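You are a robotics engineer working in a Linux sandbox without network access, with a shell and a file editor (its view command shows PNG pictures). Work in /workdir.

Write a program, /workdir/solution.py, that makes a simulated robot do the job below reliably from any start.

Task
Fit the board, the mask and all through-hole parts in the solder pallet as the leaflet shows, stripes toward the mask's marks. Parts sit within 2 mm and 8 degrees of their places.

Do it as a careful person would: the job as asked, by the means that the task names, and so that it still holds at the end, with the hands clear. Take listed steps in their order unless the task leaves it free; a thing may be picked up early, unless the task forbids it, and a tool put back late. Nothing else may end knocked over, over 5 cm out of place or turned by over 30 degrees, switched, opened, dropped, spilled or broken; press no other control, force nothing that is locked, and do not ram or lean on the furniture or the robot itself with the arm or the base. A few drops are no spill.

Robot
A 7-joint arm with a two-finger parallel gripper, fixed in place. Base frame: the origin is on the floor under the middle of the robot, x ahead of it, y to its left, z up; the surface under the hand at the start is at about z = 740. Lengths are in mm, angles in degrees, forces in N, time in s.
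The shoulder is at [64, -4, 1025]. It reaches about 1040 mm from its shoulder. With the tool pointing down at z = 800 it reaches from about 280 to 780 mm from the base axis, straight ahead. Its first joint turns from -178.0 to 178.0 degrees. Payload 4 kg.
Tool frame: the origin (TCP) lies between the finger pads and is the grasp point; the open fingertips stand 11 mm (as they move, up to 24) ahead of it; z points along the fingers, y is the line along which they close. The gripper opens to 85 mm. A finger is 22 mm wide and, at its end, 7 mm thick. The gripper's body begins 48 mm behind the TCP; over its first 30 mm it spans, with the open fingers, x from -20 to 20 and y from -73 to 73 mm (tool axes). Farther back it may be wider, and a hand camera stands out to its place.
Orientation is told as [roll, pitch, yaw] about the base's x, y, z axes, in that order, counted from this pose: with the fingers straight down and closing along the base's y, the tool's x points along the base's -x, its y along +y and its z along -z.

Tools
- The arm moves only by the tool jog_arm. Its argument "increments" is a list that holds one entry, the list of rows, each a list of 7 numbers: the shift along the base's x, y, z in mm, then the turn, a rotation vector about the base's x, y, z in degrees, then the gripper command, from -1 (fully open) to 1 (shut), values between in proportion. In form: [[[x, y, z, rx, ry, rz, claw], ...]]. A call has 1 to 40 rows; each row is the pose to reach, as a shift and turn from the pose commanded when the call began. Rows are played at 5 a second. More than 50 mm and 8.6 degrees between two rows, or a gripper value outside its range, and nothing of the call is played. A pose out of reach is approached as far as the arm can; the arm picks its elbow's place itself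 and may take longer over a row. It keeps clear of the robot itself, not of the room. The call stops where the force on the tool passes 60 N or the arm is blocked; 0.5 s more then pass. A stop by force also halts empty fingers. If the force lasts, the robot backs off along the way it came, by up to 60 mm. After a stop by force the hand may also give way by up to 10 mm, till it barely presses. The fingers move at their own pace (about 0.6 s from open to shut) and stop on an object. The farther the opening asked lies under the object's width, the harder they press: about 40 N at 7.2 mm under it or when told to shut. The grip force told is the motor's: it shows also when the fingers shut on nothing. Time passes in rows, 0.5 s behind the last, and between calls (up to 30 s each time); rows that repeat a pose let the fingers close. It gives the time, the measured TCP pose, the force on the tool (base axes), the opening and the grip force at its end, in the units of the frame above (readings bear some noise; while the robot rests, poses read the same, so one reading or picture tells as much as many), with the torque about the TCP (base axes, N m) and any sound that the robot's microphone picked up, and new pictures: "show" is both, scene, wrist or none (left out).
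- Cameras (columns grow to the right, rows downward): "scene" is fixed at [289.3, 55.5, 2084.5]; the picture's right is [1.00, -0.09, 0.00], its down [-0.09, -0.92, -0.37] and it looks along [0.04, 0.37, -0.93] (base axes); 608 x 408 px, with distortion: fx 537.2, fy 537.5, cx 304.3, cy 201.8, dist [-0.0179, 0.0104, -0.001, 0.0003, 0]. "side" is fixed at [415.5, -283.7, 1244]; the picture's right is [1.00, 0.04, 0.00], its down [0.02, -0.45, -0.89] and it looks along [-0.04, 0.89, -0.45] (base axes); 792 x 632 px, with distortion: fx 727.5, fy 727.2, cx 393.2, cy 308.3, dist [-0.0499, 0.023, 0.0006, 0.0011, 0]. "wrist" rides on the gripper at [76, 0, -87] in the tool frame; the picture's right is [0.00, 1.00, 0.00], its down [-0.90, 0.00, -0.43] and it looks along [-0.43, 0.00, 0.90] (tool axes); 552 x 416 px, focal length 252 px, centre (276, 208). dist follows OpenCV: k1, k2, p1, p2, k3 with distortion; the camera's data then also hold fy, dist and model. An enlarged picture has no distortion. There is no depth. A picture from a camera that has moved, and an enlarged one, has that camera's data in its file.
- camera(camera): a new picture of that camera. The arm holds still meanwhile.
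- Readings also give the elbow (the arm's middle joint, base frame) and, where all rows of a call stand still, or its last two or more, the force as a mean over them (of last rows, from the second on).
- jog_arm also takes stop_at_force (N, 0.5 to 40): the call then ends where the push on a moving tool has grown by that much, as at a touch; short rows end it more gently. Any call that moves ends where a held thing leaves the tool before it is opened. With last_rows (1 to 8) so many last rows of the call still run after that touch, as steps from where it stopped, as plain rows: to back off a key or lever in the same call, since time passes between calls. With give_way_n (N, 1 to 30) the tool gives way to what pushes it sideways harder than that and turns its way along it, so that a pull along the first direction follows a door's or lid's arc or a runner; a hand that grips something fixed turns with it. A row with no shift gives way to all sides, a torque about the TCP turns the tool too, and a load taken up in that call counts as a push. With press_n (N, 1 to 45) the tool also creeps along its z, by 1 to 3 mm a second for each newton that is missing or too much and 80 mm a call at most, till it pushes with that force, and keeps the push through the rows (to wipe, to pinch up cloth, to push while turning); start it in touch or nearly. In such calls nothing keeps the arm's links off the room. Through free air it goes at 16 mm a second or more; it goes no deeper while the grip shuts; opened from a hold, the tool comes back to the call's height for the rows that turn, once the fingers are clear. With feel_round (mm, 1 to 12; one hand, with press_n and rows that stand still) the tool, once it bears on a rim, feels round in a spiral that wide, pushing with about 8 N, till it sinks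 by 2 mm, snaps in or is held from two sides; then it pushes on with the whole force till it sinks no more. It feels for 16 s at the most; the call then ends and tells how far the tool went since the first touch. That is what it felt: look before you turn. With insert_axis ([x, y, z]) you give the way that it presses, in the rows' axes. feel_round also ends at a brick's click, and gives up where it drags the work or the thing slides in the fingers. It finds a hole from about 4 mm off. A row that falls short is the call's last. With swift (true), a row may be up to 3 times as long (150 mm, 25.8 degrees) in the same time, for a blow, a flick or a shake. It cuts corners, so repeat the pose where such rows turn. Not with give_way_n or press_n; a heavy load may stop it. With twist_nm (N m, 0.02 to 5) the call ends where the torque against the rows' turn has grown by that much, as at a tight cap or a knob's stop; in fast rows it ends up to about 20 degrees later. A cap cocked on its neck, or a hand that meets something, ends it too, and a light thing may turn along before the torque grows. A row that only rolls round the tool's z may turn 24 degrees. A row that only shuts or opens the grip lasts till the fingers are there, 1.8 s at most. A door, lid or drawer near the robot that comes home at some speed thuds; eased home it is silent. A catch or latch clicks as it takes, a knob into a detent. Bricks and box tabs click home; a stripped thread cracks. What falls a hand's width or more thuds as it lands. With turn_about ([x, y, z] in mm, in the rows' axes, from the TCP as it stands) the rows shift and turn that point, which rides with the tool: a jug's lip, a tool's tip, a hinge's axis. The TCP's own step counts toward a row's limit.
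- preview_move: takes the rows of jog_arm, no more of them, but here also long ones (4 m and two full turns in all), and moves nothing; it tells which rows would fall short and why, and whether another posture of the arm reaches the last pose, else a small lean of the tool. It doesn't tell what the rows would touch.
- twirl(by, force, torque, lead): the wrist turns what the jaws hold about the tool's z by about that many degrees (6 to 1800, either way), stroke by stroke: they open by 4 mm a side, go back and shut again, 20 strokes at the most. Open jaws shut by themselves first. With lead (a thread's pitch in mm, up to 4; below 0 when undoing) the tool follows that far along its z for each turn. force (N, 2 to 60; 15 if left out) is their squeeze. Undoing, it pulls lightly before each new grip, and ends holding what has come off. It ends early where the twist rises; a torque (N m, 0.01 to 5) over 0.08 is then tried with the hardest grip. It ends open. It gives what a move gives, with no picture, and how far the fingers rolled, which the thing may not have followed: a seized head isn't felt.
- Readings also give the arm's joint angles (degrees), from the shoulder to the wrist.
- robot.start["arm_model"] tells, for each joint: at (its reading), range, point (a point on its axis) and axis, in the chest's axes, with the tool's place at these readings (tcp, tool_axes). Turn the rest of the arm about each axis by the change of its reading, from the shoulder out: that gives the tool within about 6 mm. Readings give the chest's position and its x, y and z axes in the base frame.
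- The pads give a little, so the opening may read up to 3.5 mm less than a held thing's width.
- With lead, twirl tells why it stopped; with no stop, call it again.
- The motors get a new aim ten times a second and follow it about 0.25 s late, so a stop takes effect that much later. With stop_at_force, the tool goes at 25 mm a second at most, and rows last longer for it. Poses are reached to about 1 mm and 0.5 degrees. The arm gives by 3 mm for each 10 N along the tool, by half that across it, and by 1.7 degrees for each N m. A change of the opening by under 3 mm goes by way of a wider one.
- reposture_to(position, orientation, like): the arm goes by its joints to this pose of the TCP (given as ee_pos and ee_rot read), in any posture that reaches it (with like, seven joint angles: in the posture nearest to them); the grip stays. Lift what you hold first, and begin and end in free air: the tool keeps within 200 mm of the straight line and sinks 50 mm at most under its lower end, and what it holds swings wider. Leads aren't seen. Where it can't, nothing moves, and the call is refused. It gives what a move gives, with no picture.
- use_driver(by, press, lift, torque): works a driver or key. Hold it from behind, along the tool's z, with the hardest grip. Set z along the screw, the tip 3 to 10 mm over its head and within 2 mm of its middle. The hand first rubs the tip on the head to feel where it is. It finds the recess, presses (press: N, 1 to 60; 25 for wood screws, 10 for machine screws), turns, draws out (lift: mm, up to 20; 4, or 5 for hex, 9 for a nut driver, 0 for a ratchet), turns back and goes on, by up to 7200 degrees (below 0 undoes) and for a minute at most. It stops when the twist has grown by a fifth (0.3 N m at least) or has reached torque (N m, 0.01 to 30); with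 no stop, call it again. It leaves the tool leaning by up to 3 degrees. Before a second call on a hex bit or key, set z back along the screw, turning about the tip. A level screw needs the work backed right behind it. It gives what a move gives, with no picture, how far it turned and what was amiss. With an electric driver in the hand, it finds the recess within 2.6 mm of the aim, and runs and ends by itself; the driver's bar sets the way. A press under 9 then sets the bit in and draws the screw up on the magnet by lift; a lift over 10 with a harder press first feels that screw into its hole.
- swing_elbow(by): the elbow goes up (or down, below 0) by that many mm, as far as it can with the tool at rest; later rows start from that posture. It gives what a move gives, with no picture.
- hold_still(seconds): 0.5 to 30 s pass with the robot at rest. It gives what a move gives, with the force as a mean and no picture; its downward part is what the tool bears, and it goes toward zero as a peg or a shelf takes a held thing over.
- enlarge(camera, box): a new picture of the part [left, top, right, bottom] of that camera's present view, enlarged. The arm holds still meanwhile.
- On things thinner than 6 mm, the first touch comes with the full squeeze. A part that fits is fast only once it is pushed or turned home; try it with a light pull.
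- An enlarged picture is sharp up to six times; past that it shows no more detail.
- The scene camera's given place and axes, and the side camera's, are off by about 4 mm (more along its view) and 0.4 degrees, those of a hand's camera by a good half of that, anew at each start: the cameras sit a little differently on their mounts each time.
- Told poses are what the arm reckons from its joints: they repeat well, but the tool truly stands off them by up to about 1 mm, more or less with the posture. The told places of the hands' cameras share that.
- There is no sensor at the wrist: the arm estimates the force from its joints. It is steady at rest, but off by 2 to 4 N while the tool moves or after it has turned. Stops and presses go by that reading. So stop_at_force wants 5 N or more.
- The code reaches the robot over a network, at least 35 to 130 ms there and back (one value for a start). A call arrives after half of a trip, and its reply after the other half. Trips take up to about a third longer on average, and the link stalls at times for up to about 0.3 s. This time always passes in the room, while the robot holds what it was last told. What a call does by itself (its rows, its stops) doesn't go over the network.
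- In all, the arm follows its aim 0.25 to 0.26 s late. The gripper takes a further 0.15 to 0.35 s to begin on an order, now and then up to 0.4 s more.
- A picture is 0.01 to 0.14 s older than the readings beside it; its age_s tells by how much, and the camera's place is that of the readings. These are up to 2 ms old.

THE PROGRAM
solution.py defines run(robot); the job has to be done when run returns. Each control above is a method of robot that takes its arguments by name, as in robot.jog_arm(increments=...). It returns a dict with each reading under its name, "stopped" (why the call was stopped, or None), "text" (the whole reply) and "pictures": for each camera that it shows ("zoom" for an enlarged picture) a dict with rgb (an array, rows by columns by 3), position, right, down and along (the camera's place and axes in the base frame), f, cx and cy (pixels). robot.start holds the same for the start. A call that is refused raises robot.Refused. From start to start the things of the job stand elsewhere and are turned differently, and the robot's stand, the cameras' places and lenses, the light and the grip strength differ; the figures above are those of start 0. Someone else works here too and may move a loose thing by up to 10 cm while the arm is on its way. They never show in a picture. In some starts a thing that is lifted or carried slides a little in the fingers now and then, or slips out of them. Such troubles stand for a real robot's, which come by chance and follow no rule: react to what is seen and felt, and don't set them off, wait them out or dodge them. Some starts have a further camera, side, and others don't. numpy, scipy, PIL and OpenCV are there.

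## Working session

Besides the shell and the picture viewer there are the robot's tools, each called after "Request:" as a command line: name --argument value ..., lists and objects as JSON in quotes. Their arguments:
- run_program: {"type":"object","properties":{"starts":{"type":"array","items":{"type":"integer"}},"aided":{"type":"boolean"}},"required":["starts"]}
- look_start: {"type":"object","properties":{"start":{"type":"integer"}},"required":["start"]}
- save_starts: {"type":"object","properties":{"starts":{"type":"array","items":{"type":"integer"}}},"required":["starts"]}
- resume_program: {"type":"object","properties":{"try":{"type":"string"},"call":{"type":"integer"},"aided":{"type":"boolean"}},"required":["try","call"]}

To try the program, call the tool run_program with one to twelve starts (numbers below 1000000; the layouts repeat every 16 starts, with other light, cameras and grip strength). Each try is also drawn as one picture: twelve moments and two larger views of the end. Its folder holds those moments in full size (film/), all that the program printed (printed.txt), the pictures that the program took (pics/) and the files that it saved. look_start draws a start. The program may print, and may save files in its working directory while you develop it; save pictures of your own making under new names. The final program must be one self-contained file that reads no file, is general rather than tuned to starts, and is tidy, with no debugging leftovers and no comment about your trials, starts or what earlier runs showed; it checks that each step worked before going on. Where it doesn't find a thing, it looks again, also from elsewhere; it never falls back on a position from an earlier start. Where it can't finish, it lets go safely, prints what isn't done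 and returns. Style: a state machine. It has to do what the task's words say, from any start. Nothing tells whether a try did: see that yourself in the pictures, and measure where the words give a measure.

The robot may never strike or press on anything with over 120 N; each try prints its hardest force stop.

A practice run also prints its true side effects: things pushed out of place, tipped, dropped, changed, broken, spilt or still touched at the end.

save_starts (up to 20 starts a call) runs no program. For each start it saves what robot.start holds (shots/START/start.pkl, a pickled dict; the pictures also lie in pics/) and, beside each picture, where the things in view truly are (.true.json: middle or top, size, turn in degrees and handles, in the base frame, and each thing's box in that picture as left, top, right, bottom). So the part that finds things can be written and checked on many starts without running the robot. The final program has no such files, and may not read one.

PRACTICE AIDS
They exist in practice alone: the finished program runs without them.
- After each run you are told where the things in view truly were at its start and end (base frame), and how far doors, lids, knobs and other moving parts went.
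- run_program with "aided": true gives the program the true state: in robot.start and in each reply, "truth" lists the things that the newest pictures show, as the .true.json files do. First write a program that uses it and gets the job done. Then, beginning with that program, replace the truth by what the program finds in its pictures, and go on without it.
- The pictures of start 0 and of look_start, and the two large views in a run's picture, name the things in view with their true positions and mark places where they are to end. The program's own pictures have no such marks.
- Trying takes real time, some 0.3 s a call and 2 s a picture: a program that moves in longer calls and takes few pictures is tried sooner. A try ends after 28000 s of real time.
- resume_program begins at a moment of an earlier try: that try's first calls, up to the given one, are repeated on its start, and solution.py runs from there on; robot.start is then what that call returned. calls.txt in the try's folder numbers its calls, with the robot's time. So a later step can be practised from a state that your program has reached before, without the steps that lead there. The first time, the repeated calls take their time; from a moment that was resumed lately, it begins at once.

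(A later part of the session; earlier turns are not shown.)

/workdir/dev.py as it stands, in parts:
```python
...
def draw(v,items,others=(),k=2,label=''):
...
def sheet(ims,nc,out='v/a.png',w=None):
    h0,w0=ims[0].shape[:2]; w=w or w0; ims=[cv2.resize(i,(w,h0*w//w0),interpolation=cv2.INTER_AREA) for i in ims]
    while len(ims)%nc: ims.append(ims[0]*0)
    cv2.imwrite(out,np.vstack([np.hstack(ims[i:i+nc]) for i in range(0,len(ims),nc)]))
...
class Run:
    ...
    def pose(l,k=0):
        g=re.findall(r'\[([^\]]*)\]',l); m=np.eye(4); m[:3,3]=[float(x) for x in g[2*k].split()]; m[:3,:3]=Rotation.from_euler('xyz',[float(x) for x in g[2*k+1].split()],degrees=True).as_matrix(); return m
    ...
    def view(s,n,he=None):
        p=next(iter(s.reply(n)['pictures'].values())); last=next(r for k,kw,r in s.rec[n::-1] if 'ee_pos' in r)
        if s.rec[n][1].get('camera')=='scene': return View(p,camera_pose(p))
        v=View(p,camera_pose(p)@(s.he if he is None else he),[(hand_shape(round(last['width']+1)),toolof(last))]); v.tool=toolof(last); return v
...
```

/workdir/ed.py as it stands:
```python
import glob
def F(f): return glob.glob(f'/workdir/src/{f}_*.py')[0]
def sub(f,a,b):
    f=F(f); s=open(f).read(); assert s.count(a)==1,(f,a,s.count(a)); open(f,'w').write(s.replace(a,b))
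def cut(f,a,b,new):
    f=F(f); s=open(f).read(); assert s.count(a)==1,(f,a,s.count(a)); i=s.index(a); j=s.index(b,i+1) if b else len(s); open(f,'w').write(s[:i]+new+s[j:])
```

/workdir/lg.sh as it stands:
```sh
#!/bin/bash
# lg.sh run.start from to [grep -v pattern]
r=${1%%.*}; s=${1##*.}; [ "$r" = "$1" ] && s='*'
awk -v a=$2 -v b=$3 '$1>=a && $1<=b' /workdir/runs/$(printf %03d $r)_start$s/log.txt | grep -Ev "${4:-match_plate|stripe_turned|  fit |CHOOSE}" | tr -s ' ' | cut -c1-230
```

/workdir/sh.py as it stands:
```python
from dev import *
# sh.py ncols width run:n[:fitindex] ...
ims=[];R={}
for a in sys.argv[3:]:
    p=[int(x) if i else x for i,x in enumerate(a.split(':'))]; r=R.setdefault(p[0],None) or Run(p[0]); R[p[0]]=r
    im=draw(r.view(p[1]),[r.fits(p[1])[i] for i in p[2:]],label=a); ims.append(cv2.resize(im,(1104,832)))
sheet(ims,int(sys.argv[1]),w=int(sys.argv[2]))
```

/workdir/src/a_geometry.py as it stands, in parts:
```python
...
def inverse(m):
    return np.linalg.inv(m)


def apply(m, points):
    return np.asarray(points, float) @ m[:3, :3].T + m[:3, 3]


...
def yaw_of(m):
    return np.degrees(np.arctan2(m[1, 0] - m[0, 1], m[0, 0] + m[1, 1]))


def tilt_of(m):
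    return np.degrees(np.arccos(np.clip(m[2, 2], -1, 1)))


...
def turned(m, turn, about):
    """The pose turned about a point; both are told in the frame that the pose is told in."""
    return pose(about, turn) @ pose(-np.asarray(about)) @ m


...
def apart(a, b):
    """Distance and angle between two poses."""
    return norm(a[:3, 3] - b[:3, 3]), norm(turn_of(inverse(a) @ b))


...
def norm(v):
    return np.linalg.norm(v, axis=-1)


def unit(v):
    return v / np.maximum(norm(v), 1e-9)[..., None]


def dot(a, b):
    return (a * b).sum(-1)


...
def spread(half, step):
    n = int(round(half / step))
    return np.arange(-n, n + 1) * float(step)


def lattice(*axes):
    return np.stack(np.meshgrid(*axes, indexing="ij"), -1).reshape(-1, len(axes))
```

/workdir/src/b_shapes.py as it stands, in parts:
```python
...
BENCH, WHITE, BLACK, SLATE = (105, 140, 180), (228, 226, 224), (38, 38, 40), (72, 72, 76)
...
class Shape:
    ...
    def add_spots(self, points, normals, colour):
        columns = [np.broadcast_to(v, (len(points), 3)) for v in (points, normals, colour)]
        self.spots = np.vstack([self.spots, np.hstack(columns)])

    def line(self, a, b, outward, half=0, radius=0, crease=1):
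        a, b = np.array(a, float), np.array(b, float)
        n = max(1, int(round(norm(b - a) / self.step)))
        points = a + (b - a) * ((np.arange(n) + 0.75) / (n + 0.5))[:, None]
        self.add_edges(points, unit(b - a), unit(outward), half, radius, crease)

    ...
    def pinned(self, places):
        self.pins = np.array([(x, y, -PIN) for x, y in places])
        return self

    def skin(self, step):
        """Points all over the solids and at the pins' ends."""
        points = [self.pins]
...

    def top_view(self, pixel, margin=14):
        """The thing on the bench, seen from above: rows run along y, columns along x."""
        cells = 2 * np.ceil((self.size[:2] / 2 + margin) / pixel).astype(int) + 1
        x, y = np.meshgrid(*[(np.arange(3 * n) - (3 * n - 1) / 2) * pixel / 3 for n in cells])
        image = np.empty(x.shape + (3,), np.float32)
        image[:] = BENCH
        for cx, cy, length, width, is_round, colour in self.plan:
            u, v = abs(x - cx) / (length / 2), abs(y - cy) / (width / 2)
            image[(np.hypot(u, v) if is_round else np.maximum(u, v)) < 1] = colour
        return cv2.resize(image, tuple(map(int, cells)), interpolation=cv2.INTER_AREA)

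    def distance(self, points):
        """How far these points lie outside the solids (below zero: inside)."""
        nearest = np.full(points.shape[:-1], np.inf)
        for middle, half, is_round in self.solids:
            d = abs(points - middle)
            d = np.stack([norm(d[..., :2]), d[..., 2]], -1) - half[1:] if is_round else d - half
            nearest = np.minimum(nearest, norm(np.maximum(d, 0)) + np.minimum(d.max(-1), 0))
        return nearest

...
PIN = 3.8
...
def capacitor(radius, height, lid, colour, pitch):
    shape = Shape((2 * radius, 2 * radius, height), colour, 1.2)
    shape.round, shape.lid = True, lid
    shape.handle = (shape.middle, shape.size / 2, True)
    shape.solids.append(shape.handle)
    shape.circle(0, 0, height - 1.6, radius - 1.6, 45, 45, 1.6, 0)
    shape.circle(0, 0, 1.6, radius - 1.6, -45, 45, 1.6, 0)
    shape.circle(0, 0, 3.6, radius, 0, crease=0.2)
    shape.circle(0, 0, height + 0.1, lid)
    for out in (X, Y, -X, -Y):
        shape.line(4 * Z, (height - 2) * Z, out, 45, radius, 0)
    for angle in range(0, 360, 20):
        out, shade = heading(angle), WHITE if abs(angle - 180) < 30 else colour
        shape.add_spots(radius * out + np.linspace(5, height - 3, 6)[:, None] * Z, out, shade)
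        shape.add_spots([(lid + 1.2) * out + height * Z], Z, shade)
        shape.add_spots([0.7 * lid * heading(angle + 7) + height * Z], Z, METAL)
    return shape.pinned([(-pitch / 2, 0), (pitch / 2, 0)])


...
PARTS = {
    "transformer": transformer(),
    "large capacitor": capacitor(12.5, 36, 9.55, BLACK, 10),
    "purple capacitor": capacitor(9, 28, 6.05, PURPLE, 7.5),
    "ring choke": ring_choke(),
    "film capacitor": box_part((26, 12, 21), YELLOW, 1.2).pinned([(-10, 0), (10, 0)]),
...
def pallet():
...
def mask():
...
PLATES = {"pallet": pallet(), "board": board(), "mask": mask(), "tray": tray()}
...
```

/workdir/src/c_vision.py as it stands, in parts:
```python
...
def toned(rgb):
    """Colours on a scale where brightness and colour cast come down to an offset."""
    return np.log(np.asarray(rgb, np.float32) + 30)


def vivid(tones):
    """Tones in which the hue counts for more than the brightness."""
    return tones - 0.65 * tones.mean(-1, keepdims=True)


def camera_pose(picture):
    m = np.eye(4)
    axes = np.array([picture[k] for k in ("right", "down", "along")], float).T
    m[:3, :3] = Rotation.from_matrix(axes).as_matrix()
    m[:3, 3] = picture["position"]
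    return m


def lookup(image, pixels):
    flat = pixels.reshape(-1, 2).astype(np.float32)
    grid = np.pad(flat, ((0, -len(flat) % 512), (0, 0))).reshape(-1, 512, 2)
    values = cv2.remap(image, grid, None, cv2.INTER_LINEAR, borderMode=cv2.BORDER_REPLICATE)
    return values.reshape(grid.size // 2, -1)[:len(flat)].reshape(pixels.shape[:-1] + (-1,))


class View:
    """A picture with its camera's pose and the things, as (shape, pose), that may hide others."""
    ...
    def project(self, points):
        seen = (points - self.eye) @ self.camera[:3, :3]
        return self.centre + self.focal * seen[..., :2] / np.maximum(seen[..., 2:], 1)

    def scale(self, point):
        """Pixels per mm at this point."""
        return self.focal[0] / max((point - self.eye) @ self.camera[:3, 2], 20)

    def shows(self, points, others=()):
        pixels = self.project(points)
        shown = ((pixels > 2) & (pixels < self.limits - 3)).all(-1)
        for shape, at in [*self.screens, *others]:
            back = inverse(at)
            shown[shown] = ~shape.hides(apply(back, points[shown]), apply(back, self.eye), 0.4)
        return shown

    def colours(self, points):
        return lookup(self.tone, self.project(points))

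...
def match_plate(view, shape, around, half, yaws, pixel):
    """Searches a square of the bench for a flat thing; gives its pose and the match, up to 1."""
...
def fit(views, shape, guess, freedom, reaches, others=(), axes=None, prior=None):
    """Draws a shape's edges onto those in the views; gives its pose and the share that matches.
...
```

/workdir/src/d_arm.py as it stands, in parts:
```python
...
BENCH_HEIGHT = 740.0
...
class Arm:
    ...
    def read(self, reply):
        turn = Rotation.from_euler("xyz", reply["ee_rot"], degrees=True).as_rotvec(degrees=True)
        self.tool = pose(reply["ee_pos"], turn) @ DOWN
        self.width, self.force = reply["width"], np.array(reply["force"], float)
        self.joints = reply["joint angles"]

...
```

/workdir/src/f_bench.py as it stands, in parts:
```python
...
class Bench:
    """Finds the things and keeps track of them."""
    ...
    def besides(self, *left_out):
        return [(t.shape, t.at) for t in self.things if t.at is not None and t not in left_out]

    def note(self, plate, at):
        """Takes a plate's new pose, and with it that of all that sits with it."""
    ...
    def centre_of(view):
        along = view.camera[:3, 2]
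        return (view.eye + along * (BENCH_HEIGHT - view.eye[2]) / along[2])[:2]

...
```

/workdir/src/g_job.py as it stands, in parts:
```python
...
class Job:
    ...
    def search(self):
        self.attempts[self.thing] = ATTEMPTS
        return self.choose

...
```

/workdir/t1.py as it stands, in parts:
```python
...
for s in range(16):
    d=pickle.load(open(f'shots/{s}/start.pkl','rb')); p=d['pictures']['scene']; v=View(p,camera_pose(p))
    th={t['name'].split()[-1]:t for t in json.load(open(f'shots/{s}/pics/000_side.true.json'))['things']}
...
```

View /workdir/start0/pics/000_scene.png

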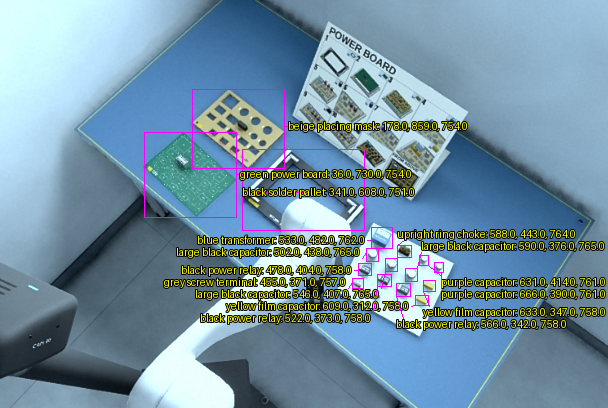

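```bash
cd /workdir && python3 sh.py 2 800 11.6:147 11.6:149 11.6:152 11.6:153 11.2:45 11.2:47 2>&1 | tail -3
```

```text
(no output)
```

View /workdir/v/a.png

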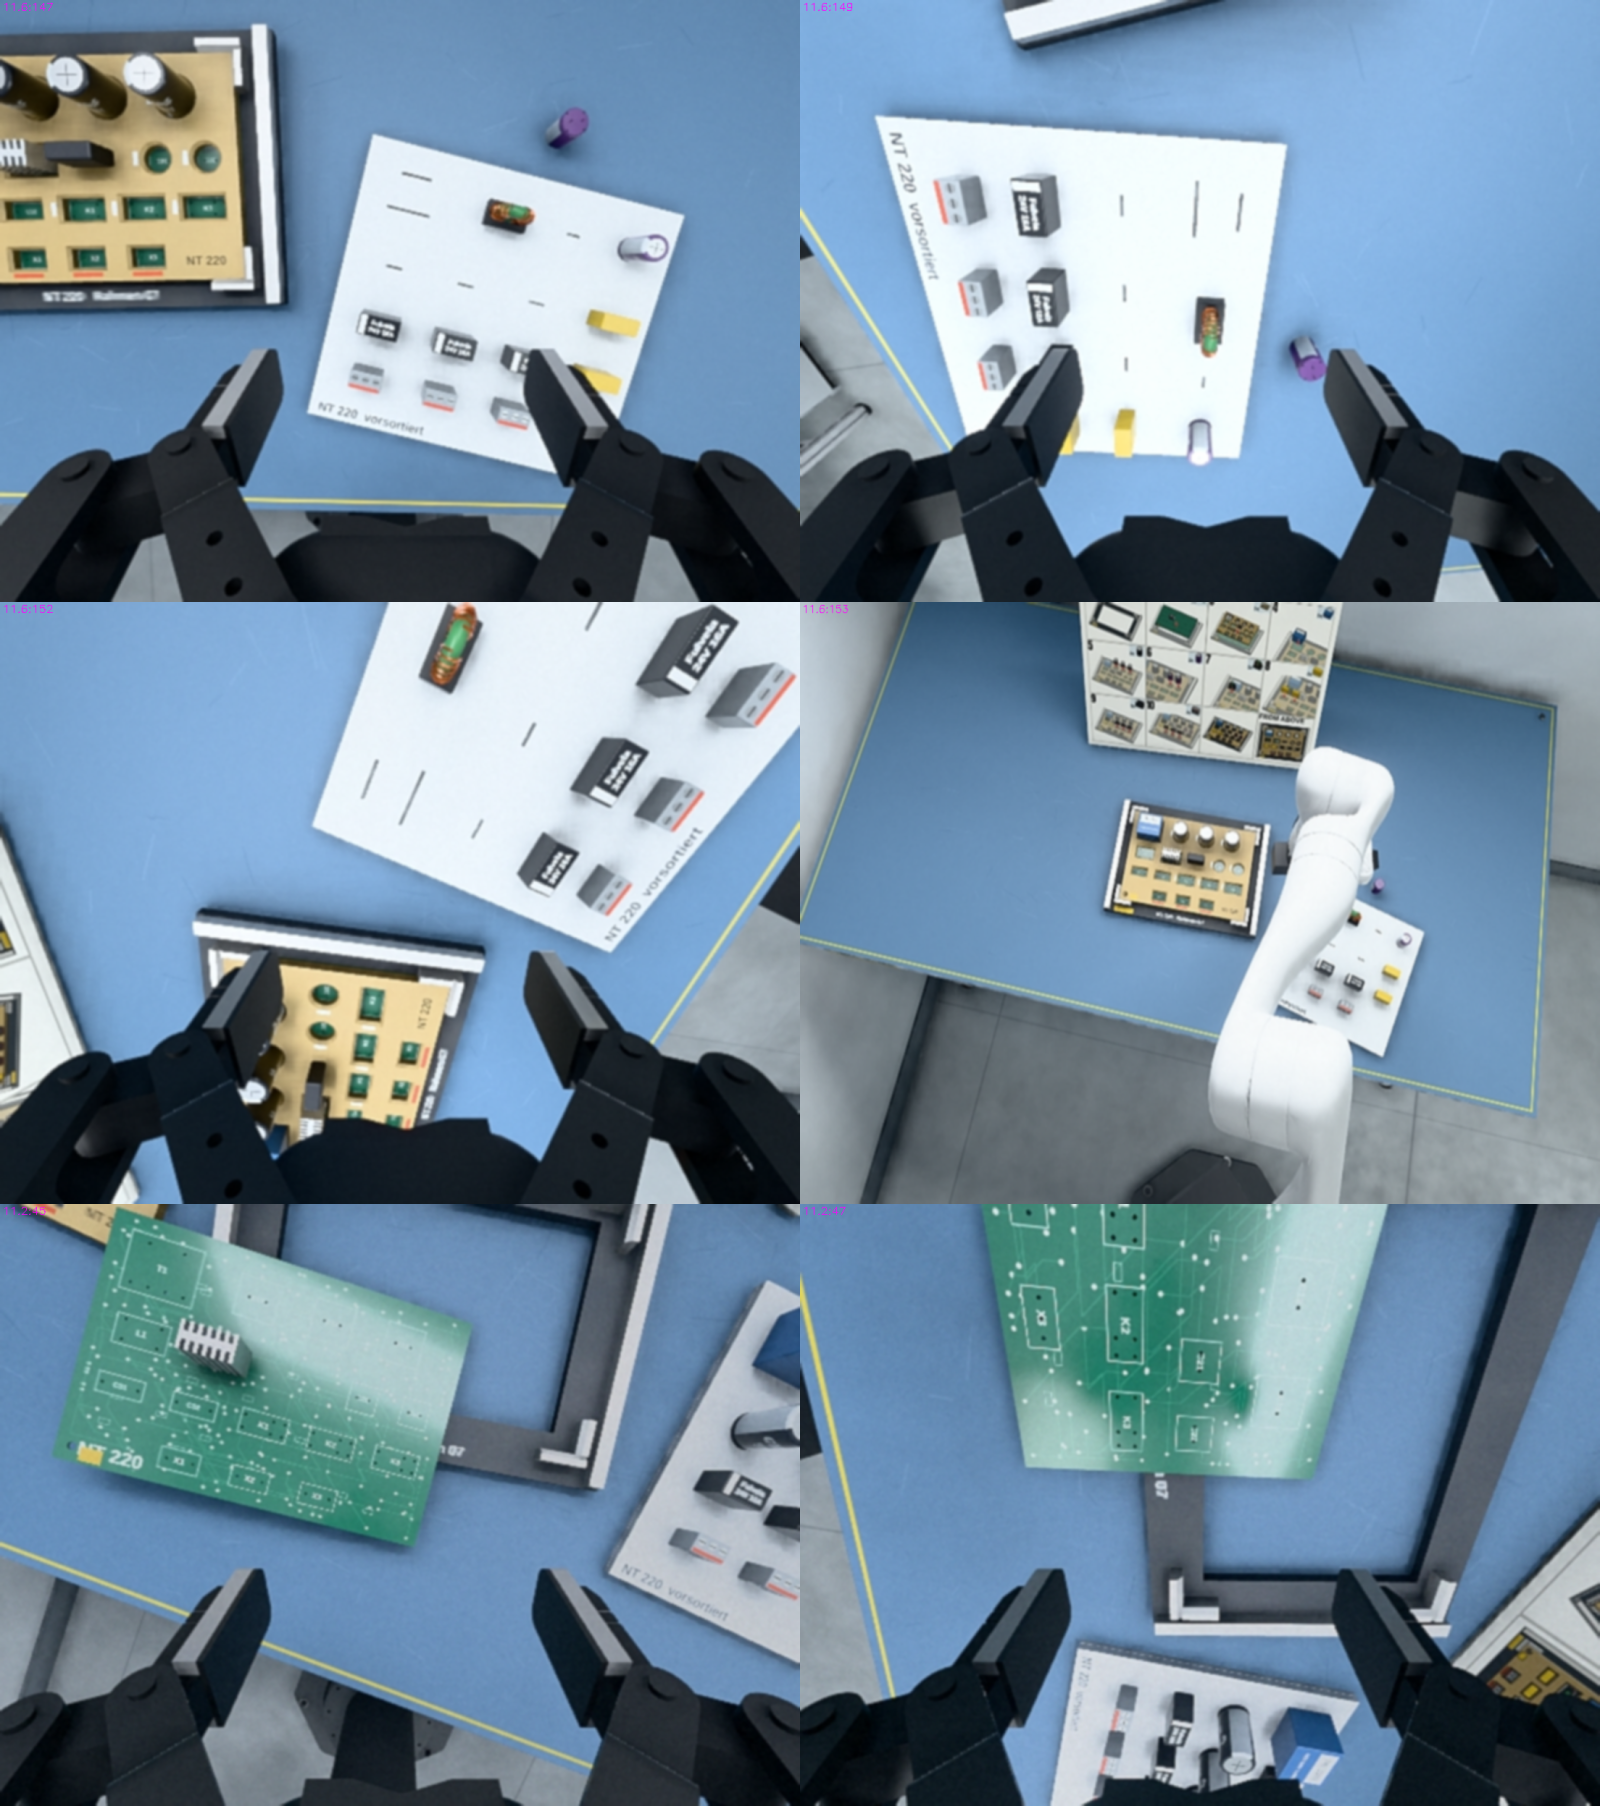

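```bash
cd /workdir && n=$(grep -n "GIVE_UP" runs/012_start15/log.txt | head -1 | cut -d: -f2 | awk '{print $1}'); ./lg.sh 12.15 $((n-9)) $n; python3 - <<'E'
from dev import *
import glob
for d in sorted(glob.glob('runs/01[12]*')):
    rec=pickle.load(open(d+'/rec.pkl','rb'))
    for i,(k,kw,r) in enumerate(rec):
        if 'feel_round' in kw:
            print(d[5:],i,rec[i-1][2]['force'],r['force'],np.array(r['ee_pos'])-rec[i-1][2]['ee_pos'],round(r['t']-rec[i-1][2]['t'],1),(r['stopped'] or 'NONE')[:150])
r=Run('12.15'); print([ (j['range']) for j in r.rec[0][2]['arm_model']['joints']] if 'joints' in r.rec[0][2]['arm_model'] else r.rec[0][2]['arm_model'])
E
```

```text
 92 jog 9 [ -0. 0.1 -33.2 0. 0. -0. 1. ] 14 -> [348.9, 683.1, 804.7] [0.1, 16.0, -126.4] F [-0.6, -0.9, 2.1] w 24.9 j7 -20 t 153.4 
 93 jog 11 [ 0. 0. -17. -0. -0. 0. 1.] 18 -> [348.6, 682.8, 794.5] [0.1, 16.2, -126.5] F [-1.0, -4.8, 7.8] w 24.9 j7 -21 t 156.1 
 93 height_left = 4.51 
 93 == COAX 3 large capacitor t 156.1
 93 height_left = 4.51 
 94 jog 2 [0 0 0 0 0 0 1] -> [347.9, 682.6, 789.9] [0.1, 16.3, -127.4] F [2.1, -7.1, 6.6] w 24.9 j7 -22 t 172.9 
 94 !! None {'the tool went since the first touch': [-0.8, -0.2, -4.7]}
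 94 height_left = -0.09 
 94 == RELEASE 3 large capacitor t 172.9
 95 jog 3 [ 0. 0. 0. -0. -0. 0. 1.] -> [348.0, 682.6, 789.9] [0.0, 16.3, -127.5] F [1.9, -7.4, 6.6] w 24.9 j7 -22 t 174.0 
 96 jog 4 [ 0. 0. 0. -0. -0. 0. 0.3] -> [347.9, 682.5, 790.1] [0.0, 16.3, -127.5] F [2.1, -0.9, -2.3] w 29.3 j7 -22 t 176.2 
 97 jog 7 [ 0. 0. 32.6 -0. -0. 0. 0.3] -> [345.3, 685.2, 816.7] [-0.4, 16.0, -126.6] F [2.0, 0.7, -2.2] w 29.3 j7 -20 t 178.2 
 97 == VERIFY 3 large capacitor t 178.2
 99 track_pallet = True 
100 sits large capacitor = True 
100 == APPROACH 4 large capacitor t 178.2
100 choose_grip large capacitor = Grip [ 0. -5.2 37.41] [ 0. 15. -90.] 25 37 
101 jog 15 [ 138.5 -325.1 -0.1 -1. 0.8 8.2 0.1] -> [483.9, 360.5, 816.5] [-0.4, 14.9, -118.6] F [1.8, 2.4, -0.5] w 37.2 j7 15 t 182.2 
101 == GIVE_UP 4 large capacitor t 182.2
011_start3 189 [-1.6, -3.6, 6.0] [1.1, 1.0, -0.3] [ 1.1 -3.9 -5.8] 6.9 stopped in row 2: it sank and bears again, or is held from two sides; the commanded pose is now the measured one
011_start3 210 [-0.4, -3.0, 8.0] [0.4, 0.2, -1.0] [-0.6 -1.7 -5.5] 2.5 stopped in row 2: it sank and bears again, or is held from two sides; the commanded pose is now the measured one
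011_start4 235 [-2.7, -4.7, 11.5] [0.0, 0.7, 1.1] [-0.1 -1.6 -5.5] 2.5 stopped in row 2: it sank and bears again, or is held from two sides; the commanded pose is now the measured one
011_start4 275 [-1.1, -4.2, 12.4] [0.9, 0.7, 1.3] [-0.2 -0.6 -5.1] 2.0 stopped in row 2: it sank and bears again, or is held from two sides; the commanded pose is now the measured one
011_start5 220 [-1.6, -4.6, 9.3] [-1.5, 0.1, 2.3] [ 0.2 -1.8 -5.4] 2.5 stopped in row 2: it sank and bears again, or is held from two sides; the commanded pose is now the measured one
011_start5 362 [-0.4, -3.0, 9.1] [-3.7, 1.6, 4.4] [ 0.8  0.  -3.2] 16.9 NONE
011_start6 266 [-1.9, -5.7, 9.5] [0.7, -1.8, 1.3] [-1.4 -1.6 -5.2] 2.2 stopped in row 2: it sank and bears again, or is held from two sides; the commanded pose is now the measured one
011_start7 271 [-2.8, -3.2, 9.7] [0.2, 0.3, 0.7] [-0.4 -1.3 -5.2] 2.1 stopped in row 2: it sank and bears again, or is held from two sides; the commanded pose is now the measured one
011_start7 329 [-1.4, -2.9, 7.4] [-0.3, -0.2, 1.5] [ 0.  -2.1 -5.7] 3.6 stopped in row 2: it sank and bears again, or is held from two sides; the commanded pose is now the measured one
011_start7 349 [1.8, -0.5, 10.4] [3.9, 4.0, 6.7] [-0.4 -0.9 -3. ] 16.7 NONE
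012_start10 238 [-1.4, -3.8, 8.2] [-1.8, 1.3, 6.0] [ 0.8 -0.3  0.2] 16.8 NONE
012_start12 166 [-4.0, -4.6, 10.3] [-2.5, 0.5, 1.3] [-1.  -2.1 -5.3] 2.3 stopped in row 2: it sank and bears again, or is held from two sides; the commanded pose is now the measured one
012_start13 340 [-0.9, -2.9, 5.7] [1.1, -8.3, 11.5] [-0.3  0.2 -0.1] 16.8 NONE
012_start14 211 [-2.0, -3.8, 10.2] [-0.5, -0.8, 0.7] [-0.5 -1.5 -5.5] 2.4 stopped in row 2: it sank and bears again, or is held from two sides; the commanded pose is now the measured one
012_start15 94 [-1.0, -4.8, 7.8] [2.1, -7.1, 6.6] [-0.7 -0.2 -4.6] 16.8 NONE
012_start8 101 [-1.0, -7.2, 8.5] [1.4, -2.6, 1.2] [-0.5 -1.4 -5. ] 2.4 stopped in row 2: it sank and bears again, or is held from two sides; the commanded pose is now the measured one
012_start8 208 [-3.4, -6.0, 9.1] [1.6, 0.2, 0.2] [-0.2 -1.8 -5.7] 2.1 stopped in row 2: it sank and bears again, or is held from two sides; the commanded pose is now the measured one
012_start8 365 [-2.5, -2.9, 9.4] [0.6, 2.0, 1.2] [-1.1 -1.9 -6.2] 2.6 stopped in row 2: it sank and bears again, or is held from two sides; the commanded pose is now the measured one
012_start9 231 [-1.4, -2.8, 8.2] [0.7, 0.7, 0.5] [-0.8 -1.8 -5.8] 2.2 stopped in row 2: it sank and bears again, or is held from two sides; the commanded pose is now the measured one
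{'at': [59.14, 25.59, -0.5, 82.6, 0.24, 71.76, 120.35], 'range': [[-175.0, 175.0], [-126.0, 126.0], [-175.0, 175.0], [2.0, 145.0], [-175.0, 175.0], [-117.0, 117.0], [-175.0, 175.0]], 'point': [[60.0, 0.0, -128.4], [64.6, -2.8, 0.0], [116.7, 72.0, 189.7], [157.8, 153.2, 379.5], [252.4, 327.3, 314.5], [303.1, 414.3, 281.4], [303.0, 414.5, 114.0]], 'axis': [[0.0, 0.0, 1.0], [-0.8584, 0.513, 0.0], [-0.2216, -0.3708, -0.9019], [-0.8624, 0.5063, 0.0038], [-0.48, -0.8199, 0.3121], [-0.863, 0.5051, -0.0003], [-0.0007, -0.0007, 1.0]], 'slides': [False, False, False, False, False, False, False], 'tcp': [303.1, 414.6, -28.1], 'tool_axes': [[-1.0, -0.0002, -0.0007], [-0.0002, 1.0, 0.0007], [0.0007, 0.0007, -1.0]]}
```

```bash
cd /workdir && ls shots | tr '\n' ' '; ls shots/0 shots/0/pics; python3 - <<'E'
from dev import *
ims=[]
for s in range(16):
    st=pickle.load(open(f'shots/{s}/start.pkl','rb')); p=st['pictures']['scene']
    tr=json.load(open(glob.glob(f'shots/{s}/pics/*scene*.true.json')[0]))
    if s==0: print(str(tr)[:700])
    T=tr if isinstance(tr,list) else tr['things']
    v=View(p,camera_pose(p))
    around=np.r_[Bench.centre_of(v),740]
    at,sc=match_plate(v,PLATES['pallet'],around,650,range(0,360,8),8)
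    at,sc=match_plate(v,PLATES['pallet'],at[:3,3],20,yaw_of(at)+spread(6,1),3)
    if at[:3,1]@at[:3,3]<0: at=at@pose(turn=180*Z)
    g=lattice(np.arange(400,-200,-3),np.arange(-450,450,3),[0])[:,[1,0,2]]
    im=(np.exp(v.colours(apply(at,g)))-30).reshape(200,300,3).clip(0,255).astype(np.uint8)[:,:,::-1].copy()
    cv2.line(im,(0,67),(300,67),(0,0,255),1); cv2.putText(im,str(s),(3,14),0,.5,(255,0,255),1)
    ims.append(im)
sheet(ims,4)
r=Run('11.6'); print([t for t in r.rec[147][2]['truth'] if 'purple' in str(t)])
r=Run('11.2'); print([t for t in r.rec[45][2]['truth'] if 'board' in str(t)])
E
```

```text
0 1 10 11 12 13 14 15 2 3 4 5 6 7 8 9 shots/0:
pics
start.pkl

shots/0/pics:
000_scene.json
000_scene.png
000_scene.true.json
000_side.json
000_side.png
000_side.true.json
000_wrist.json
000_wrist.png
000_wrist.true.json
{'time_s': 0.0, 'things': [{'name': 'black solder pallet', 'centre': [341.0, 608.0, 751.0], 'size': [270.0, 190.0, 23.0], 'yaw': -47.0, 'tilt': 0, 'foot_top_z': [740.0, 763.0], 'box': [242, 149, 364, 230]}, {'name': 'green power board', 'centre': [36.0, 730.0, 754.0], 'size': [220.0, 150.0, 28.0], 'yaw': -49.0, 'tilt': 0, 'foot_top_z': [740.0, 767.0], 'box': [144, 132, 236, 217]}, {'name': 'beige placing mask', 'centre': [178.0, 859.0, 754.0], 'size': [220.0, 150.0, 29.0], 'yaw': -47.0, 'tilt': 0, 'foot_top_z': [740.0, 768.0], 'box': [192, 89, 284, 168]}, {'name': 'blue transformer', 'centre': [533.0, 482.0, 762.0], 'size': [41.0, 35.0, 34.0], 'yaw': -35.0, 'tilt': 0, 'foot_top_z': [745.0, 7
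[{'name': 'purple capacitor', 'centre': [616.0, 410.0, 756.0], 'size': [18.0, 18.0, 32.0], 'yaw': -41.0, 'tilt': 180, 'foot_top_z': [740.0, 772.0]}, {'name': 'purple capacitor', 'centre': [596.0, 315.0, 761.0], 'size': [18.0, 18.0, 32.0], 'yaw': -58.0, 'tilt': 0, 'foot_top_z': [745.0, 777.0]}]
[{'name': 'green power board', 'centre': [244.0, 622.0, 775.0], 'size': [220.0, 150.0, 28.0], 'yaw': -39.0, 'tilt': 8, 'foot_top_z': [744.0, 806.0]}]
```

View /workdir/v/a.png

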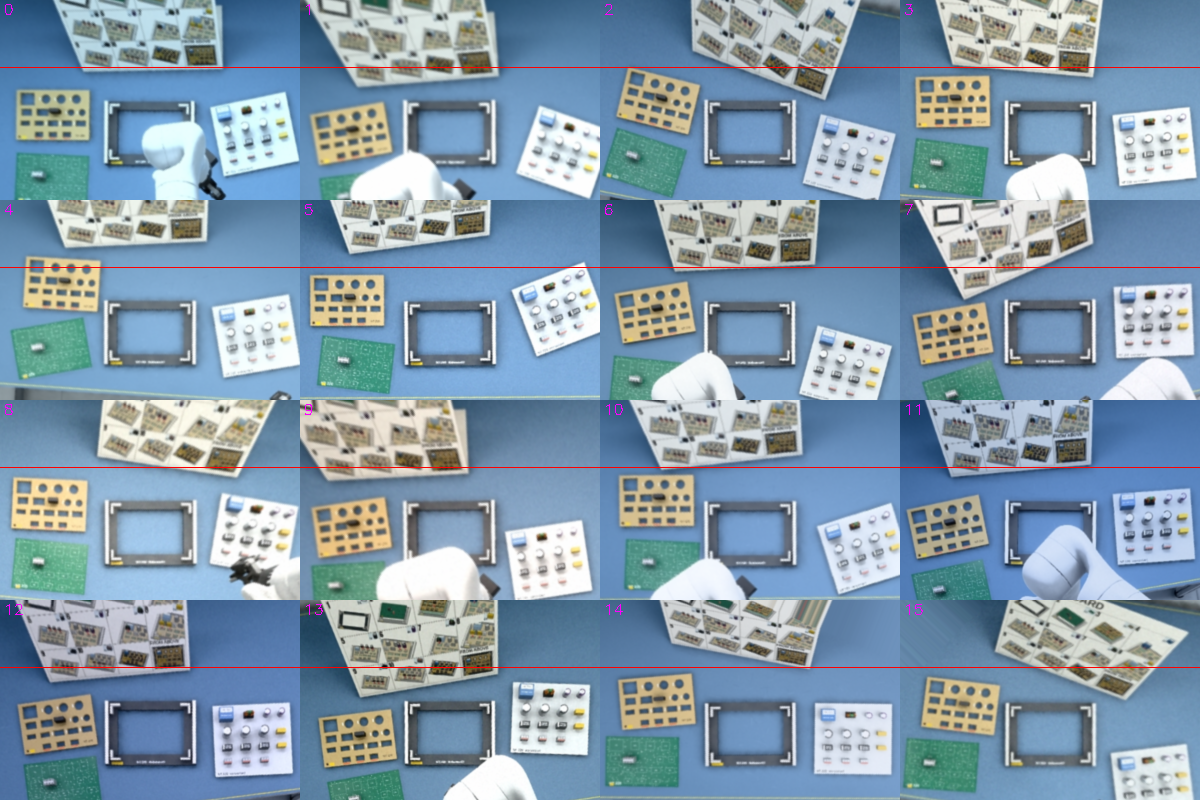

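```bash
cd /workdir && cp -r src src_v1 && python3 - <<'E'
from dev import *
r=Run('12.8')
for k,kw,x in r.rec[::-1]:
    if not isinstance(x,str) and x.get('truth'): print([t for t in x['truth'] if 'purple' in t['name']]); break
print(r.rec[0][2].keys())
for d in sorted(glob.glob('runs/0*')):
    try: rec=pickle.load(open(d+'/rec.pkl','rb'))
    except: continue
    for k,kw,x in rec:
        if k=='preview_move': print(d,x); break
E
cat slides.py | head -40; grep -h "!!" runs/01[012]*/log.txt | sed 's/row [0-9]*/row N/g; s/^ *[0-9]* *//' | cut -c1-110 | sed 's/[0-9.-]\+/#/g' | sort | uniq -c | sort -rn | head
```

```text
[{'name': 'purple capacitor', 'centre': [375.0, 582.0, 766.0], 'size': [18.0, 18.0, 32.0], 'yaw': -39.0, 'tilt': 75, 'foot_top_z': [752.0, 780.0]}, {'name': 'purple capacitor', 'centre': [403.0, 562.0, 764.0], 'size': [18.0, 18.0, 32.0], 'yaw': -39.0, 'tilt': 0, 'foot_top_z': [748.0, 780.0]}]
dict_keys(['stopped', 'text', 't', 'ee_pos', 'ee_rot', 'force', 'torque', 'width', 'grip_force', 'joint angles', 'elbow', 'chest position', 'chest axes', 'truth', 'pictures', 'arm_model'])
from dev import *
for k in sys.argv[1:]:
    r=Run(k); out=[]; g=None
    def near(n):
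        T=r.view(n).tool; tip=apply(T,25*Z)
        ts=r.rec[n][2].get('truth') or []
        ts=[t for t in ts if name.split()[0] in t['name']]
        if not ts: return None
        t=min(ts,key=lambda t:norm(np.array(t['centre'])-tip))
        return None if norm(np.array(t['centre'])-tip)>45 else (apply(inverse(T),t['centre']),t['tilt'],T)
    for l in r.log:
        m=re.match(r'\s*(\d+)\s+(confirm|in_hand) (.*?) = ',l)
        if 'AFTER_SLIP' in l: print(k,l)
        if not m: continue
        name=m[3]
        if m[2]=='confirm':
            g=near(int(m[1]))
            if 'False' in l: print(k,l)
        else:
            h=near(int(m[1]))
            est=np.array([float(x) for q in re.findall(r'\[([^\]]*)\]',l)[2:4] for x in q.split()] or [9]*6)
            if g and h and (norm(h[0]-g[0])>1.9 or abs(h[1]-g[1])>1) or norm(est[[0,2,4]])>1.5:
                print(k,m[1],name,'true',*((h[0]-g[0],h[1]-g[1],'down',-h[2][2,:3]) if g and h else ()),'est',est)
            g=h
     14 !! stopped in row N: it sank and bears again, or is held from two sides; the commanded pose is now the measure
      5 !! None {'the tool went since the first touch': [#, #, #]}
      3 !! stopped in row N: the held thing left the tool; the commanded pose is now the measured one {'stopped in row
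      1 !! stopped in row N: the force on the tool changed by as much as was asked; the commanded pose now lies on the
      1 !! None {'out of reach, approached as far as the arm can': 'row N (row N: joint #, # at its end (# is at the s
```

```bash
cd /workdir && n=$(grep "APPROACH 6" runs/012_start8/log.txt | head -1 | awk '{print $1}'); ./lg.sh 12.8 $((n+4)) $((n+22)) "match_plate|CHOOSE|  fit "; python3 - <<E
from dev import *
r=Run('12.8')
for n in range($n,$n+30):
    x=r.rec[n][2]
    if x.get('truth') and n in r.files: print(n,[(t['centre'],t['yaw'],t['tilt'],t['foot_top_z']) for t in x['truth'] if 'purple' in t['name']][:1])
E
```

```text
149 stripe_turned purple capacitor = [645.14 425.1 748.66] [ 0.01 0.01 -49.81] 
149 confirm purple capacitor = True 
150 jog 4 [ 0. 0. 0. 0. 0. -0. 1.] -> [642.0, 422.0, 785.8] [0.1, 10.1, -139.7] F [0.8, -0.5, 1.9] w 17.9 j7 3 t 251.8 
150 == CARRY 6 purple capacitor t 251.8
151 jog 5 [ 0. 0. 8. 0. 0. -0. 1.] -> [641.7, 421.9, 793.8] [0.1, 10.1, -139.7] F [0.3, -0.7, -0.1] w 17.9 j7 3 t 253.4 
152 jog 22 [-267.9 157.8 43.2 -0. -0.1 10.1 1. ] -> [374.6, 580.0, 836.6] [0.2, 10.2, -129.6] F [1.2, 0.0, -0.5] w 17.9 j7 -16 t 258.5 
152 == ALIGN 6 purple capacitor t 258.5
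154 stripe_turned purple capacitor = [372.6 577.56 794.16] [-10.54 -0.13 -40.11] 
154 in_hand purple capacitor = [372.6 577.56 794.16] [-10.54 -0.13 -40.11] slid [-5.93 0.28 4.56] [ -0.05 -10.66 0.36] 
155 track_pallet purple capacitor = True 
155 == INSERT 6 purple capacitor t 258.5
156 jog 7 [-0.4 0. 5.2 8.2 -6.8 0.4 1. ] -> [373.7, 580.4, 842.5] [0.4, 20.7, -129.1] F [-1.2, 1.0, 0.2] w 17.9 j7 -20 t 261.2 
157 jog 9 [ 0. -0.1 -33.9 0. 0. -0. 1. ] 14 -> [374.1, 580.3, 808.1] [0.4, 20.7, -129.1] F [2.0, -0.3, 0.4] w 17.9 j7 -21 t 263.7 
158 jog 11 [ 0. 0. -17. 0. -0. 0. 1.] 18 -> [373.9, 580.4, 794.2] [0.3, 20.9, -129.1] F [-1.7, -3.3, 4.6] w 17.9 j7 -21 t 266.6 
158 height_left = 0.91 
158 == RELEASE 6 purple capacitor t 266.6
159 jog 3 [-0. 0.4 2.9 0. -0.2 0.1 1. ] -> [373.9, 580.4, 794.3] [0.4, 20.7, -129.1] F [-0.2, -1.8, 0.0] w 17.9 j7 -21 t 267.8 
160 jog 4 [ 0. 0. 0. -0. 0. -0. 0.5] -> [373.9, 580.4, 794.3] [0.4, 20.7, -129.1] F [-0.3, -1.4, -0.8] w 21.6 j7 -21 t 269.6 
161 jog 6 [ 0. 0. 28.6 -0. -0. 0. 0.5] -> [374.0, 580.3, 822.9] [0.3, 20.9, -129.1] F [0.9, -1.6, 0.1] w 21.6 j7 -20 t 271.5 
161 == VERIFY 6 purple capacitor t 271.5
163 track_pallet = True 
164 stripe_turned purple capacitor = [377.05 583.59 749.98] [ -0.03 0.04 -62.85] 
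164 sits purple capacitor = False 
164 == LOCATE 6 purple capacitor t 271.5
164 == SEARCH 6 purple capacitor t 271.5
165 jog 4 [ 0. 0. 0. -0. -0. 0. 0.5] -> [374.0, 580.3, 822.9] [0.3, 20.9, -129.1] F [1.2, -1.7, -0.6] w 21.6 j7 -20 t 273.5 
166 jog 10 [-40.9 -79.2 160.6 -0.6 0.7 10.7 -1. ] -> [333.2, 501.0, 983.7] [-0.3, 20.0, -118.9] F [1.6, -0.6, -1.6] w 85.1 j7 -5 t 276.1 
145 [([645.0, 426.0, 761.0], -49.0, 0, [745.0, 777.0])]
147 [([645.0, 426.0, 761.0], -49.0, 0, [745.0, 777.0])]
149 [([645.0, 426.0, 761.0], -49.0, 0, [745.0, 777.0])]
153 [([378.0, 584.0, 812.0], -39.0, 0, [796.0, 828.0])]
154 [([378.0, 584.0, 812.0], -39.0, 0, [796.0, 828.0])]
155 [([378.0, 584.0, 812.0], -39.0, 0, [796.0, 828.0])]
162 [([374.0, 581.0, 766.0], -38.0, 65, [751.0, 781.0])]
163 [([374.0, 581.0, 766.0], -38.0, 65, [751.0, 781.0])]
164 [([374.0, 581.0, 766.0], -38.0, 65, [751.0, 781.0])]
167 [([374.0, 581.0, 766.0], -38.0, 65, [751.0, 781.0])]
169 [([374.0, 581.0, 766.0], -38.0, 65, [751.0, 781.0])]
171 [([374.0, 581.0, 766.0], -38.0, 65, [751.0, 781.0])]
173 [([374.0, 581.0, 766.0], -38.0, 65, [751.0, 781.0])]
174 [([374.0, 581.0, 766.0], -38.0, 65, [751.0, 781.0])]
```

```bash
cd /workdir && python3 - <<'E'
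from ed import *
sub('b','''        self.pins = np.array([(x, y, -PIN) for x, y in places])
        return self
''','''        self.pins = np.array([(x, y, -PIN) for x, y in places])
        for end, out in product(self.pins, (X, Y, -X, -Y)):
            self.line(end + PIN * Z, end, out, 45, 0.5, 0)
        return self
''')
cut('b','    def top_view(self','    def distance(self','''    def colour_from_above(self, x, y):
        image = np.empty(x.shape + (3,), np.float32)
        image[:] = BENCH
        for cx, cy, length, width, is_round, colour in self.plan:
            u, v = abs(x - cx) / (length / 2), abs(y - cy) / (width / 2)
            image[(np.hypot(u, v) if is_round else np.maximum(u, v)) < 1] = colour
        return image

    def top_view(self, pixel, margin=14):
        """The thing on the bench, seen from above: rows run along y, columns along x."""
        cells = 2 * np.ceil((self.size[:2] / 2 + margin) / pixel).astype(int) + 1
        x, y = np.meshgrid(*[(np.arange(3 * n) - (3 * n - 1) / 2) * pixel / 3 for n in cells])
        return cv2.resize(self.colour_from_above(x, y), tuple(map(int, cells)), interpolation=cv2.INTER_AREA)

''')
sub('b','''np.linspace(5, height - 3, 6)[:, None] * Z, out, shade)
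''','''np.linspace(2.5, height - 2.5, 11)[:, None] * Z, out, shade)
        shape.add_spots([0.8 * radius * out, 0.45 * radius * out], -Z, colour)
''')
open('src/c2_search.tmp','w').write('')
s=open(F('c')).read()
s+='''

# ---------------------------------------------------------------- looking for a thing that has fallen


def local_mean(image, weight, width):
    """The weighted mean of an image around each pixel, over about that many pixels."""
    weight = weight[..., None].astype(np.float32)
    sums = cv2.resize(np.dstack([image * weight, weight]), None, fx=0.25, fy=0.25, interpolation=cv2.INTER_AREA)
    sums = cv2.GaussianBlur(sums, (0, 0), width / 4) + 0.01 * sums.mean((0, 1))
    return cv2.resize(sums[..., :3] / np.maximum(sums[..., 3:], 1e-9), image.shape[1::-1])


def disc(radius):
    return cv2.getStructuringElement(cv2.MORPH_ELLIPSE, (2 * max(round(radius), 1) + 1,) * 2)


class Clues:
    """For each pixel of a view and each colour of a shape: does it speak for the shape (up to 0.5)
    or against it (down to -0.5)? It does so by its colour and by differing from what should be there.
    """

    def __init__(self, view, shape, around, others):
        self.view, self.scale = view, view.scale(around) / 2
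        seen = vivid(view.tone[::2, ::2])
        pixels = 2 * np.dstack(np.meshgrid(*map(np.arange, seen.shape[1::-1])))
        rays = np.dstack([(pixels - view.centre) / view.focal, np.ones(seen.shape[:2])]) @ view.camera[:3, :3].T

        def plane(height):
            return view.eye + rays * (height + 0.6 - view.eye[2]) / np.minimum(rays[..., 2:], -0.05)

        surfaces = [(BENCH, view.shows(plane(BENCH_HEIGHT), others))]
        for plate, at in others:
            if plate in PLATES.values():
                points = plane(at[2, 3] + plate.size[2])
                x, y, _ = np.moveaxis(apply(inverse(at), points), -1, 0)
                bare = (plate.colour_from_above(x, y) == plate.colour).all(-1)
                surfaces.append((plate.colour, bare & view.shows(points, others)))
        strange = np.zeros(seen.shape[:2], np.float32)
        for colour, where in surfaces:
            where = cv2.erode(where.astype(np.uint8), disc(1.5 * self.scale)) > 0
            like = where & (norm(seen - vivid(toned(colour))) < 0.5)
            if like.sum() > 30:
                usual = np.median(seen[like], 0)
                for limit in (0.2, 0.15, 0.12):
                    usual = local_mean(seen, where & (norm(seen - usual) < limit), 25 * self.scale)
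                strange[where] = 0.5 - 1 / (1 + (norm(seen - usual)[where] / 0.16) ** 4)
        usable = view.shows(plane(BENCH_HEIGHT), [other for other in others if other[0] in PARTS.values()])
        blobs = cv2.morphologyEx((strange > 0).astype(np.uint8), cv2.MORPH_OPEN, disc(3 * self.scale))
        _, labels, stats, _ = cv2.connectedComponentsWithStats(blobs)
        usable &= (labels == 0) | (stats[labels, cv2.CC_STAT_AREA] < 3 * (norm(shape.size) * self.scale) ** 2)
        self.colours = np.unique(shape.spots[:, 6:], axis=0)
        own = 1 / (1 + (norm(seen - vivid(toned(self.colours))[:, None, None]) / 0.4) ** 4) - 0.5
        self.maps = (usable * (0.6 * strange + 0.4 * own)).astype(np.float32)

    def near(self, points, radius):
        """How much speaks for the shape around these points, whichever way it lies."""
        blurred = cv2.GaussianBlur(self.maps.max(0), (0, 0), radius * self.scale)
        return lookup(blurred, self.view.project(points) / 2)[..., 0]

    def weigh(self, spots, poses):
        """What speaks for each of the poses, summed over the spots that face the camera."""
        turns = poses[:, :3, :3].transpose(0, 2, 1)
        points = spots[:, :3] @ turns + poses[:, None, :3, 3]
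        facing = np.maximum(dot(spots[:, 3:6] @ turns, unit(self.view.eye - points)), 0)
        cells = np.clip(self.view.project(points) / 2 + 0.5, 0, np.array(self.maps.shape[:0:-1]) - 1).astype(int)
        colour = (spots[:, None, 6:] == self.colours).all(-1).argmax(1)
        return 4 * (facing * self.maps[colour, cells[..., 1], cells[..., 0]]).mean(1)


def resting_turns(shape):
    """The ways a thing may come to lie, but for its turn about the vertical."""
    if shape in PLATES.values():
        return [np.eye(4)]
    sides = [pose(turn=90 * X) @ pose(turn=spin * Z) for spin in range(0, 360, 90)]
    return [np.eye(4), pose(turn=180 * X), *sides]


def likely_poses(clues, shape, place, count):
    """Distinct poses near a place that agree with the clues, found by hill climbing from many starts."""
    chance = np.random.default_rng(0)
    spots = chance.permutation(shape.spots)
    size, n = norm(shape.size), 3000

    def shaken(poses, shifts, turns):
        out = poses.copy()
        out[:, :3, :3] = Rotation.from_rotvec(turns, degrees=True).as_matrix() @ poses[:, :3, :3]
        out[:, :3, 3] += shifts + (poses - out)[:, :3, :3] @ shape.middle
        return out

    poses = pose(place) @ chance.choice(resting_turns(shape), n) @ pose(-shape.middle)
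    poses = shaken(poses, chance.normal(0, (size / 6, size / 6, 6), (n, 3)), chance.uniform(0, 360, (n, 1)) * Z)
    for step in np.geomspace(1, 0.12, 8):
        n = len(poses)
        some = spots[:np.clip(200000 // n, 120, 900)]
        merits = sum(clue.weigh(some, poses) for clue in clues)
        for _ in range(round(4 / step)):
            trials = shaken(poses, *chance.normal(0, step, (2, n, 3)) * [[[size / 14]], [[12]]])
            new = sum(clue.weigh(some, trials) for clue in clues)
            poses, merits = np.where((new > merits)[:, None, None], trials, poses), np.maximum(new, merits)
        poses = poses[np.argsort(-merits)[:int(0.58 * n)]]
    distinct = []
    for at in poses:
        if all(apart(at, other)[1] > 15 for other in distinct):
            distinct.append(at)
    return distinct[:count]


def find_pose(views, shape, place, others):
    """The pose of a thing that lies anyhow near a place, the share of its edges that match,
    and what the clues say to it.
    """
    clues = [Clues(view, shape, place, others) for view in views]

    def tried(start):
        at, share = fit(views, shape, start, (4, 4, 4, 10, 10, 10), np.geomspace(norm(shape.size) / 50 + 2, 0.7, 6), others)
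        return at, share, np.mean([clue.weigh(shape.spots, at[None]) for clue in clues])

    def best(starts):
        return max(map(tried, starts), key=lambda result: result[1] + 2 * result[2])

    at = best(likely_poses(clues, shape, place, 8))[0]
    return best(at @ turned(np.eye(4), turn, shape.middle) for turn in (0 * X, 180 * X, 180 * Y, 180 * Z))
'''
open(F('c'),'w').write(s)
E
rm src/c2_search.tmp
cat > t11.py <<'E'
from dev import *
def world(r,n,lost):
    """Bench state at call n from the log."""
    b=Bench(None); steps=[b.board,b.mask,*b.parts]; cur=None; last={}
    tr={t['name']:t for t in r.rec[0][2]['truth']}
    for k,kw,x in r.rec[1:30]:
        for t in x.get('truth') or []: tr.setdefault(t['name'],t)
    for l in r.log:
        m=re.match(r'\s*(\d+)',l)
        if not m or int(m[1])>n: break
        m=re.search(r'  fit (pallet|tray|mask|board) = ',l)
        if m: last[m[1]]=r.pose(l)
        m=re.search(r'locate_plate (\w+) = True',l)
        if m: b.note(getattr(b,m[1]),last[m[1]])
        if 'mount_error' in l: b.note(b.pallet,r.pose(l,1))
        m=re.search(r'== (\w+) (\d+) ',l)
        if m:
            t=steps[int(m[2])]
            if m[1]=='CARRY': t.in_tray=False
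            if m[1]=='VERIFY': t.fitted=True; t.at=b.pallet.at@t.seat
        if 'track_pallet' in l and 'True' in l and b.mask.fitted and 'mask' in last and apart(last['mask'],b.mask.at)[0]<5: b.note(b.mask,last['mask'])
    if b.mask.at is None: t=tr['beige placing mask']; b.mask.at=pose([*t['centre'][:2],740],t['yaw']*Z)
    return b,steps[lost]
def show(c):
    m=c.maps.max(0); im=np.dstack([np.clip(-m*2,0,1),0*m+.0,np.clip(m*2,0,1)])*255
    return cv2.resize(im.astype(np.uint8),(1104,832),interpolation=cv2.INTER_NEAREST)
if __name__=='__main__':
  ims=[]
  for k,calls,lost,around in (('11.6',[147,149,152],6,(498,450,750)),('12.8',[167,169,171,173],6,(374,581,760)),('11.2',[45,47,50],0,(230,640,760))):
    r=Run(k); b,t=world(r,calls[0],lost); others=b.besides(t); views=[r.view(n) for n in calls]; around=np.array(around,float)
    t0=time.time(); clues=[Clues(v,t.shape,around,others) for v in views]; print(time.time()-t0)
    P=lattice(spread(250,4),spread(250,4),[8,16,24,32,42])+(*around[:2],740)
    sc=np.mean([c.near(P,norm(t.shape.size)/8) for c in clues],0); c0=P[sc.argmax()]
    for i in range(4): j=sc.argmax(); print(P[j],sc[j]); sc[norm((P-P[j])[:,:2])<norm(t.shape.size)*.6]=-9
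    t0=time.time(); at,sh,cl=find_pose(views,t.shape,c0,others); print(k,apply(at,t.shape.middle),yaw_of(at),tilt_of(at),sh,cl,time.time()-t0)
    ims+=[draw(views[0],[(t.shape,at)],others),show(clues[0]),show(clues[1])]
  sheet(ims,3,w=552)
E
python3 t11.py
```

```text
4.923069477081299
[510. 450. 748.] 0.19967598
[614. 410. 764.] 0.19916409
[462. 426. 748.] 0.1981446
[250. 202. 782.] 0.19769473
11.6 [504.72 450.05 741.44] -54.29808105086178 44.12945345983911 0.1320754716981132 0.03302582397824046 8.688737869262695
5.952502250671387
[370. 573. 772.] 0.2930796
[526. 481. 748.] 0.18819842
[278. 541. 748.] 0.1838489
[574. 513. 748.] 0.18155572
12.8 [373.13 578.97 765.87] -49.944944734566036 64.33212725750131 0.6316803081367357 0.1858344827696114 8.792553424835205
3.1981849670410156
[250. 572. 748.] 0.19375993
[126. 676. 748.] 0.044245284
[ -2. 784. 764.] -0.0028778457
[178. 392. 782.] -0.018095873
11.2 [215.46 539.71 510.68] -22.978113511728143 17.70018505094036 0.1694915254237288 0.5152716968715736 7.955363035202026
```

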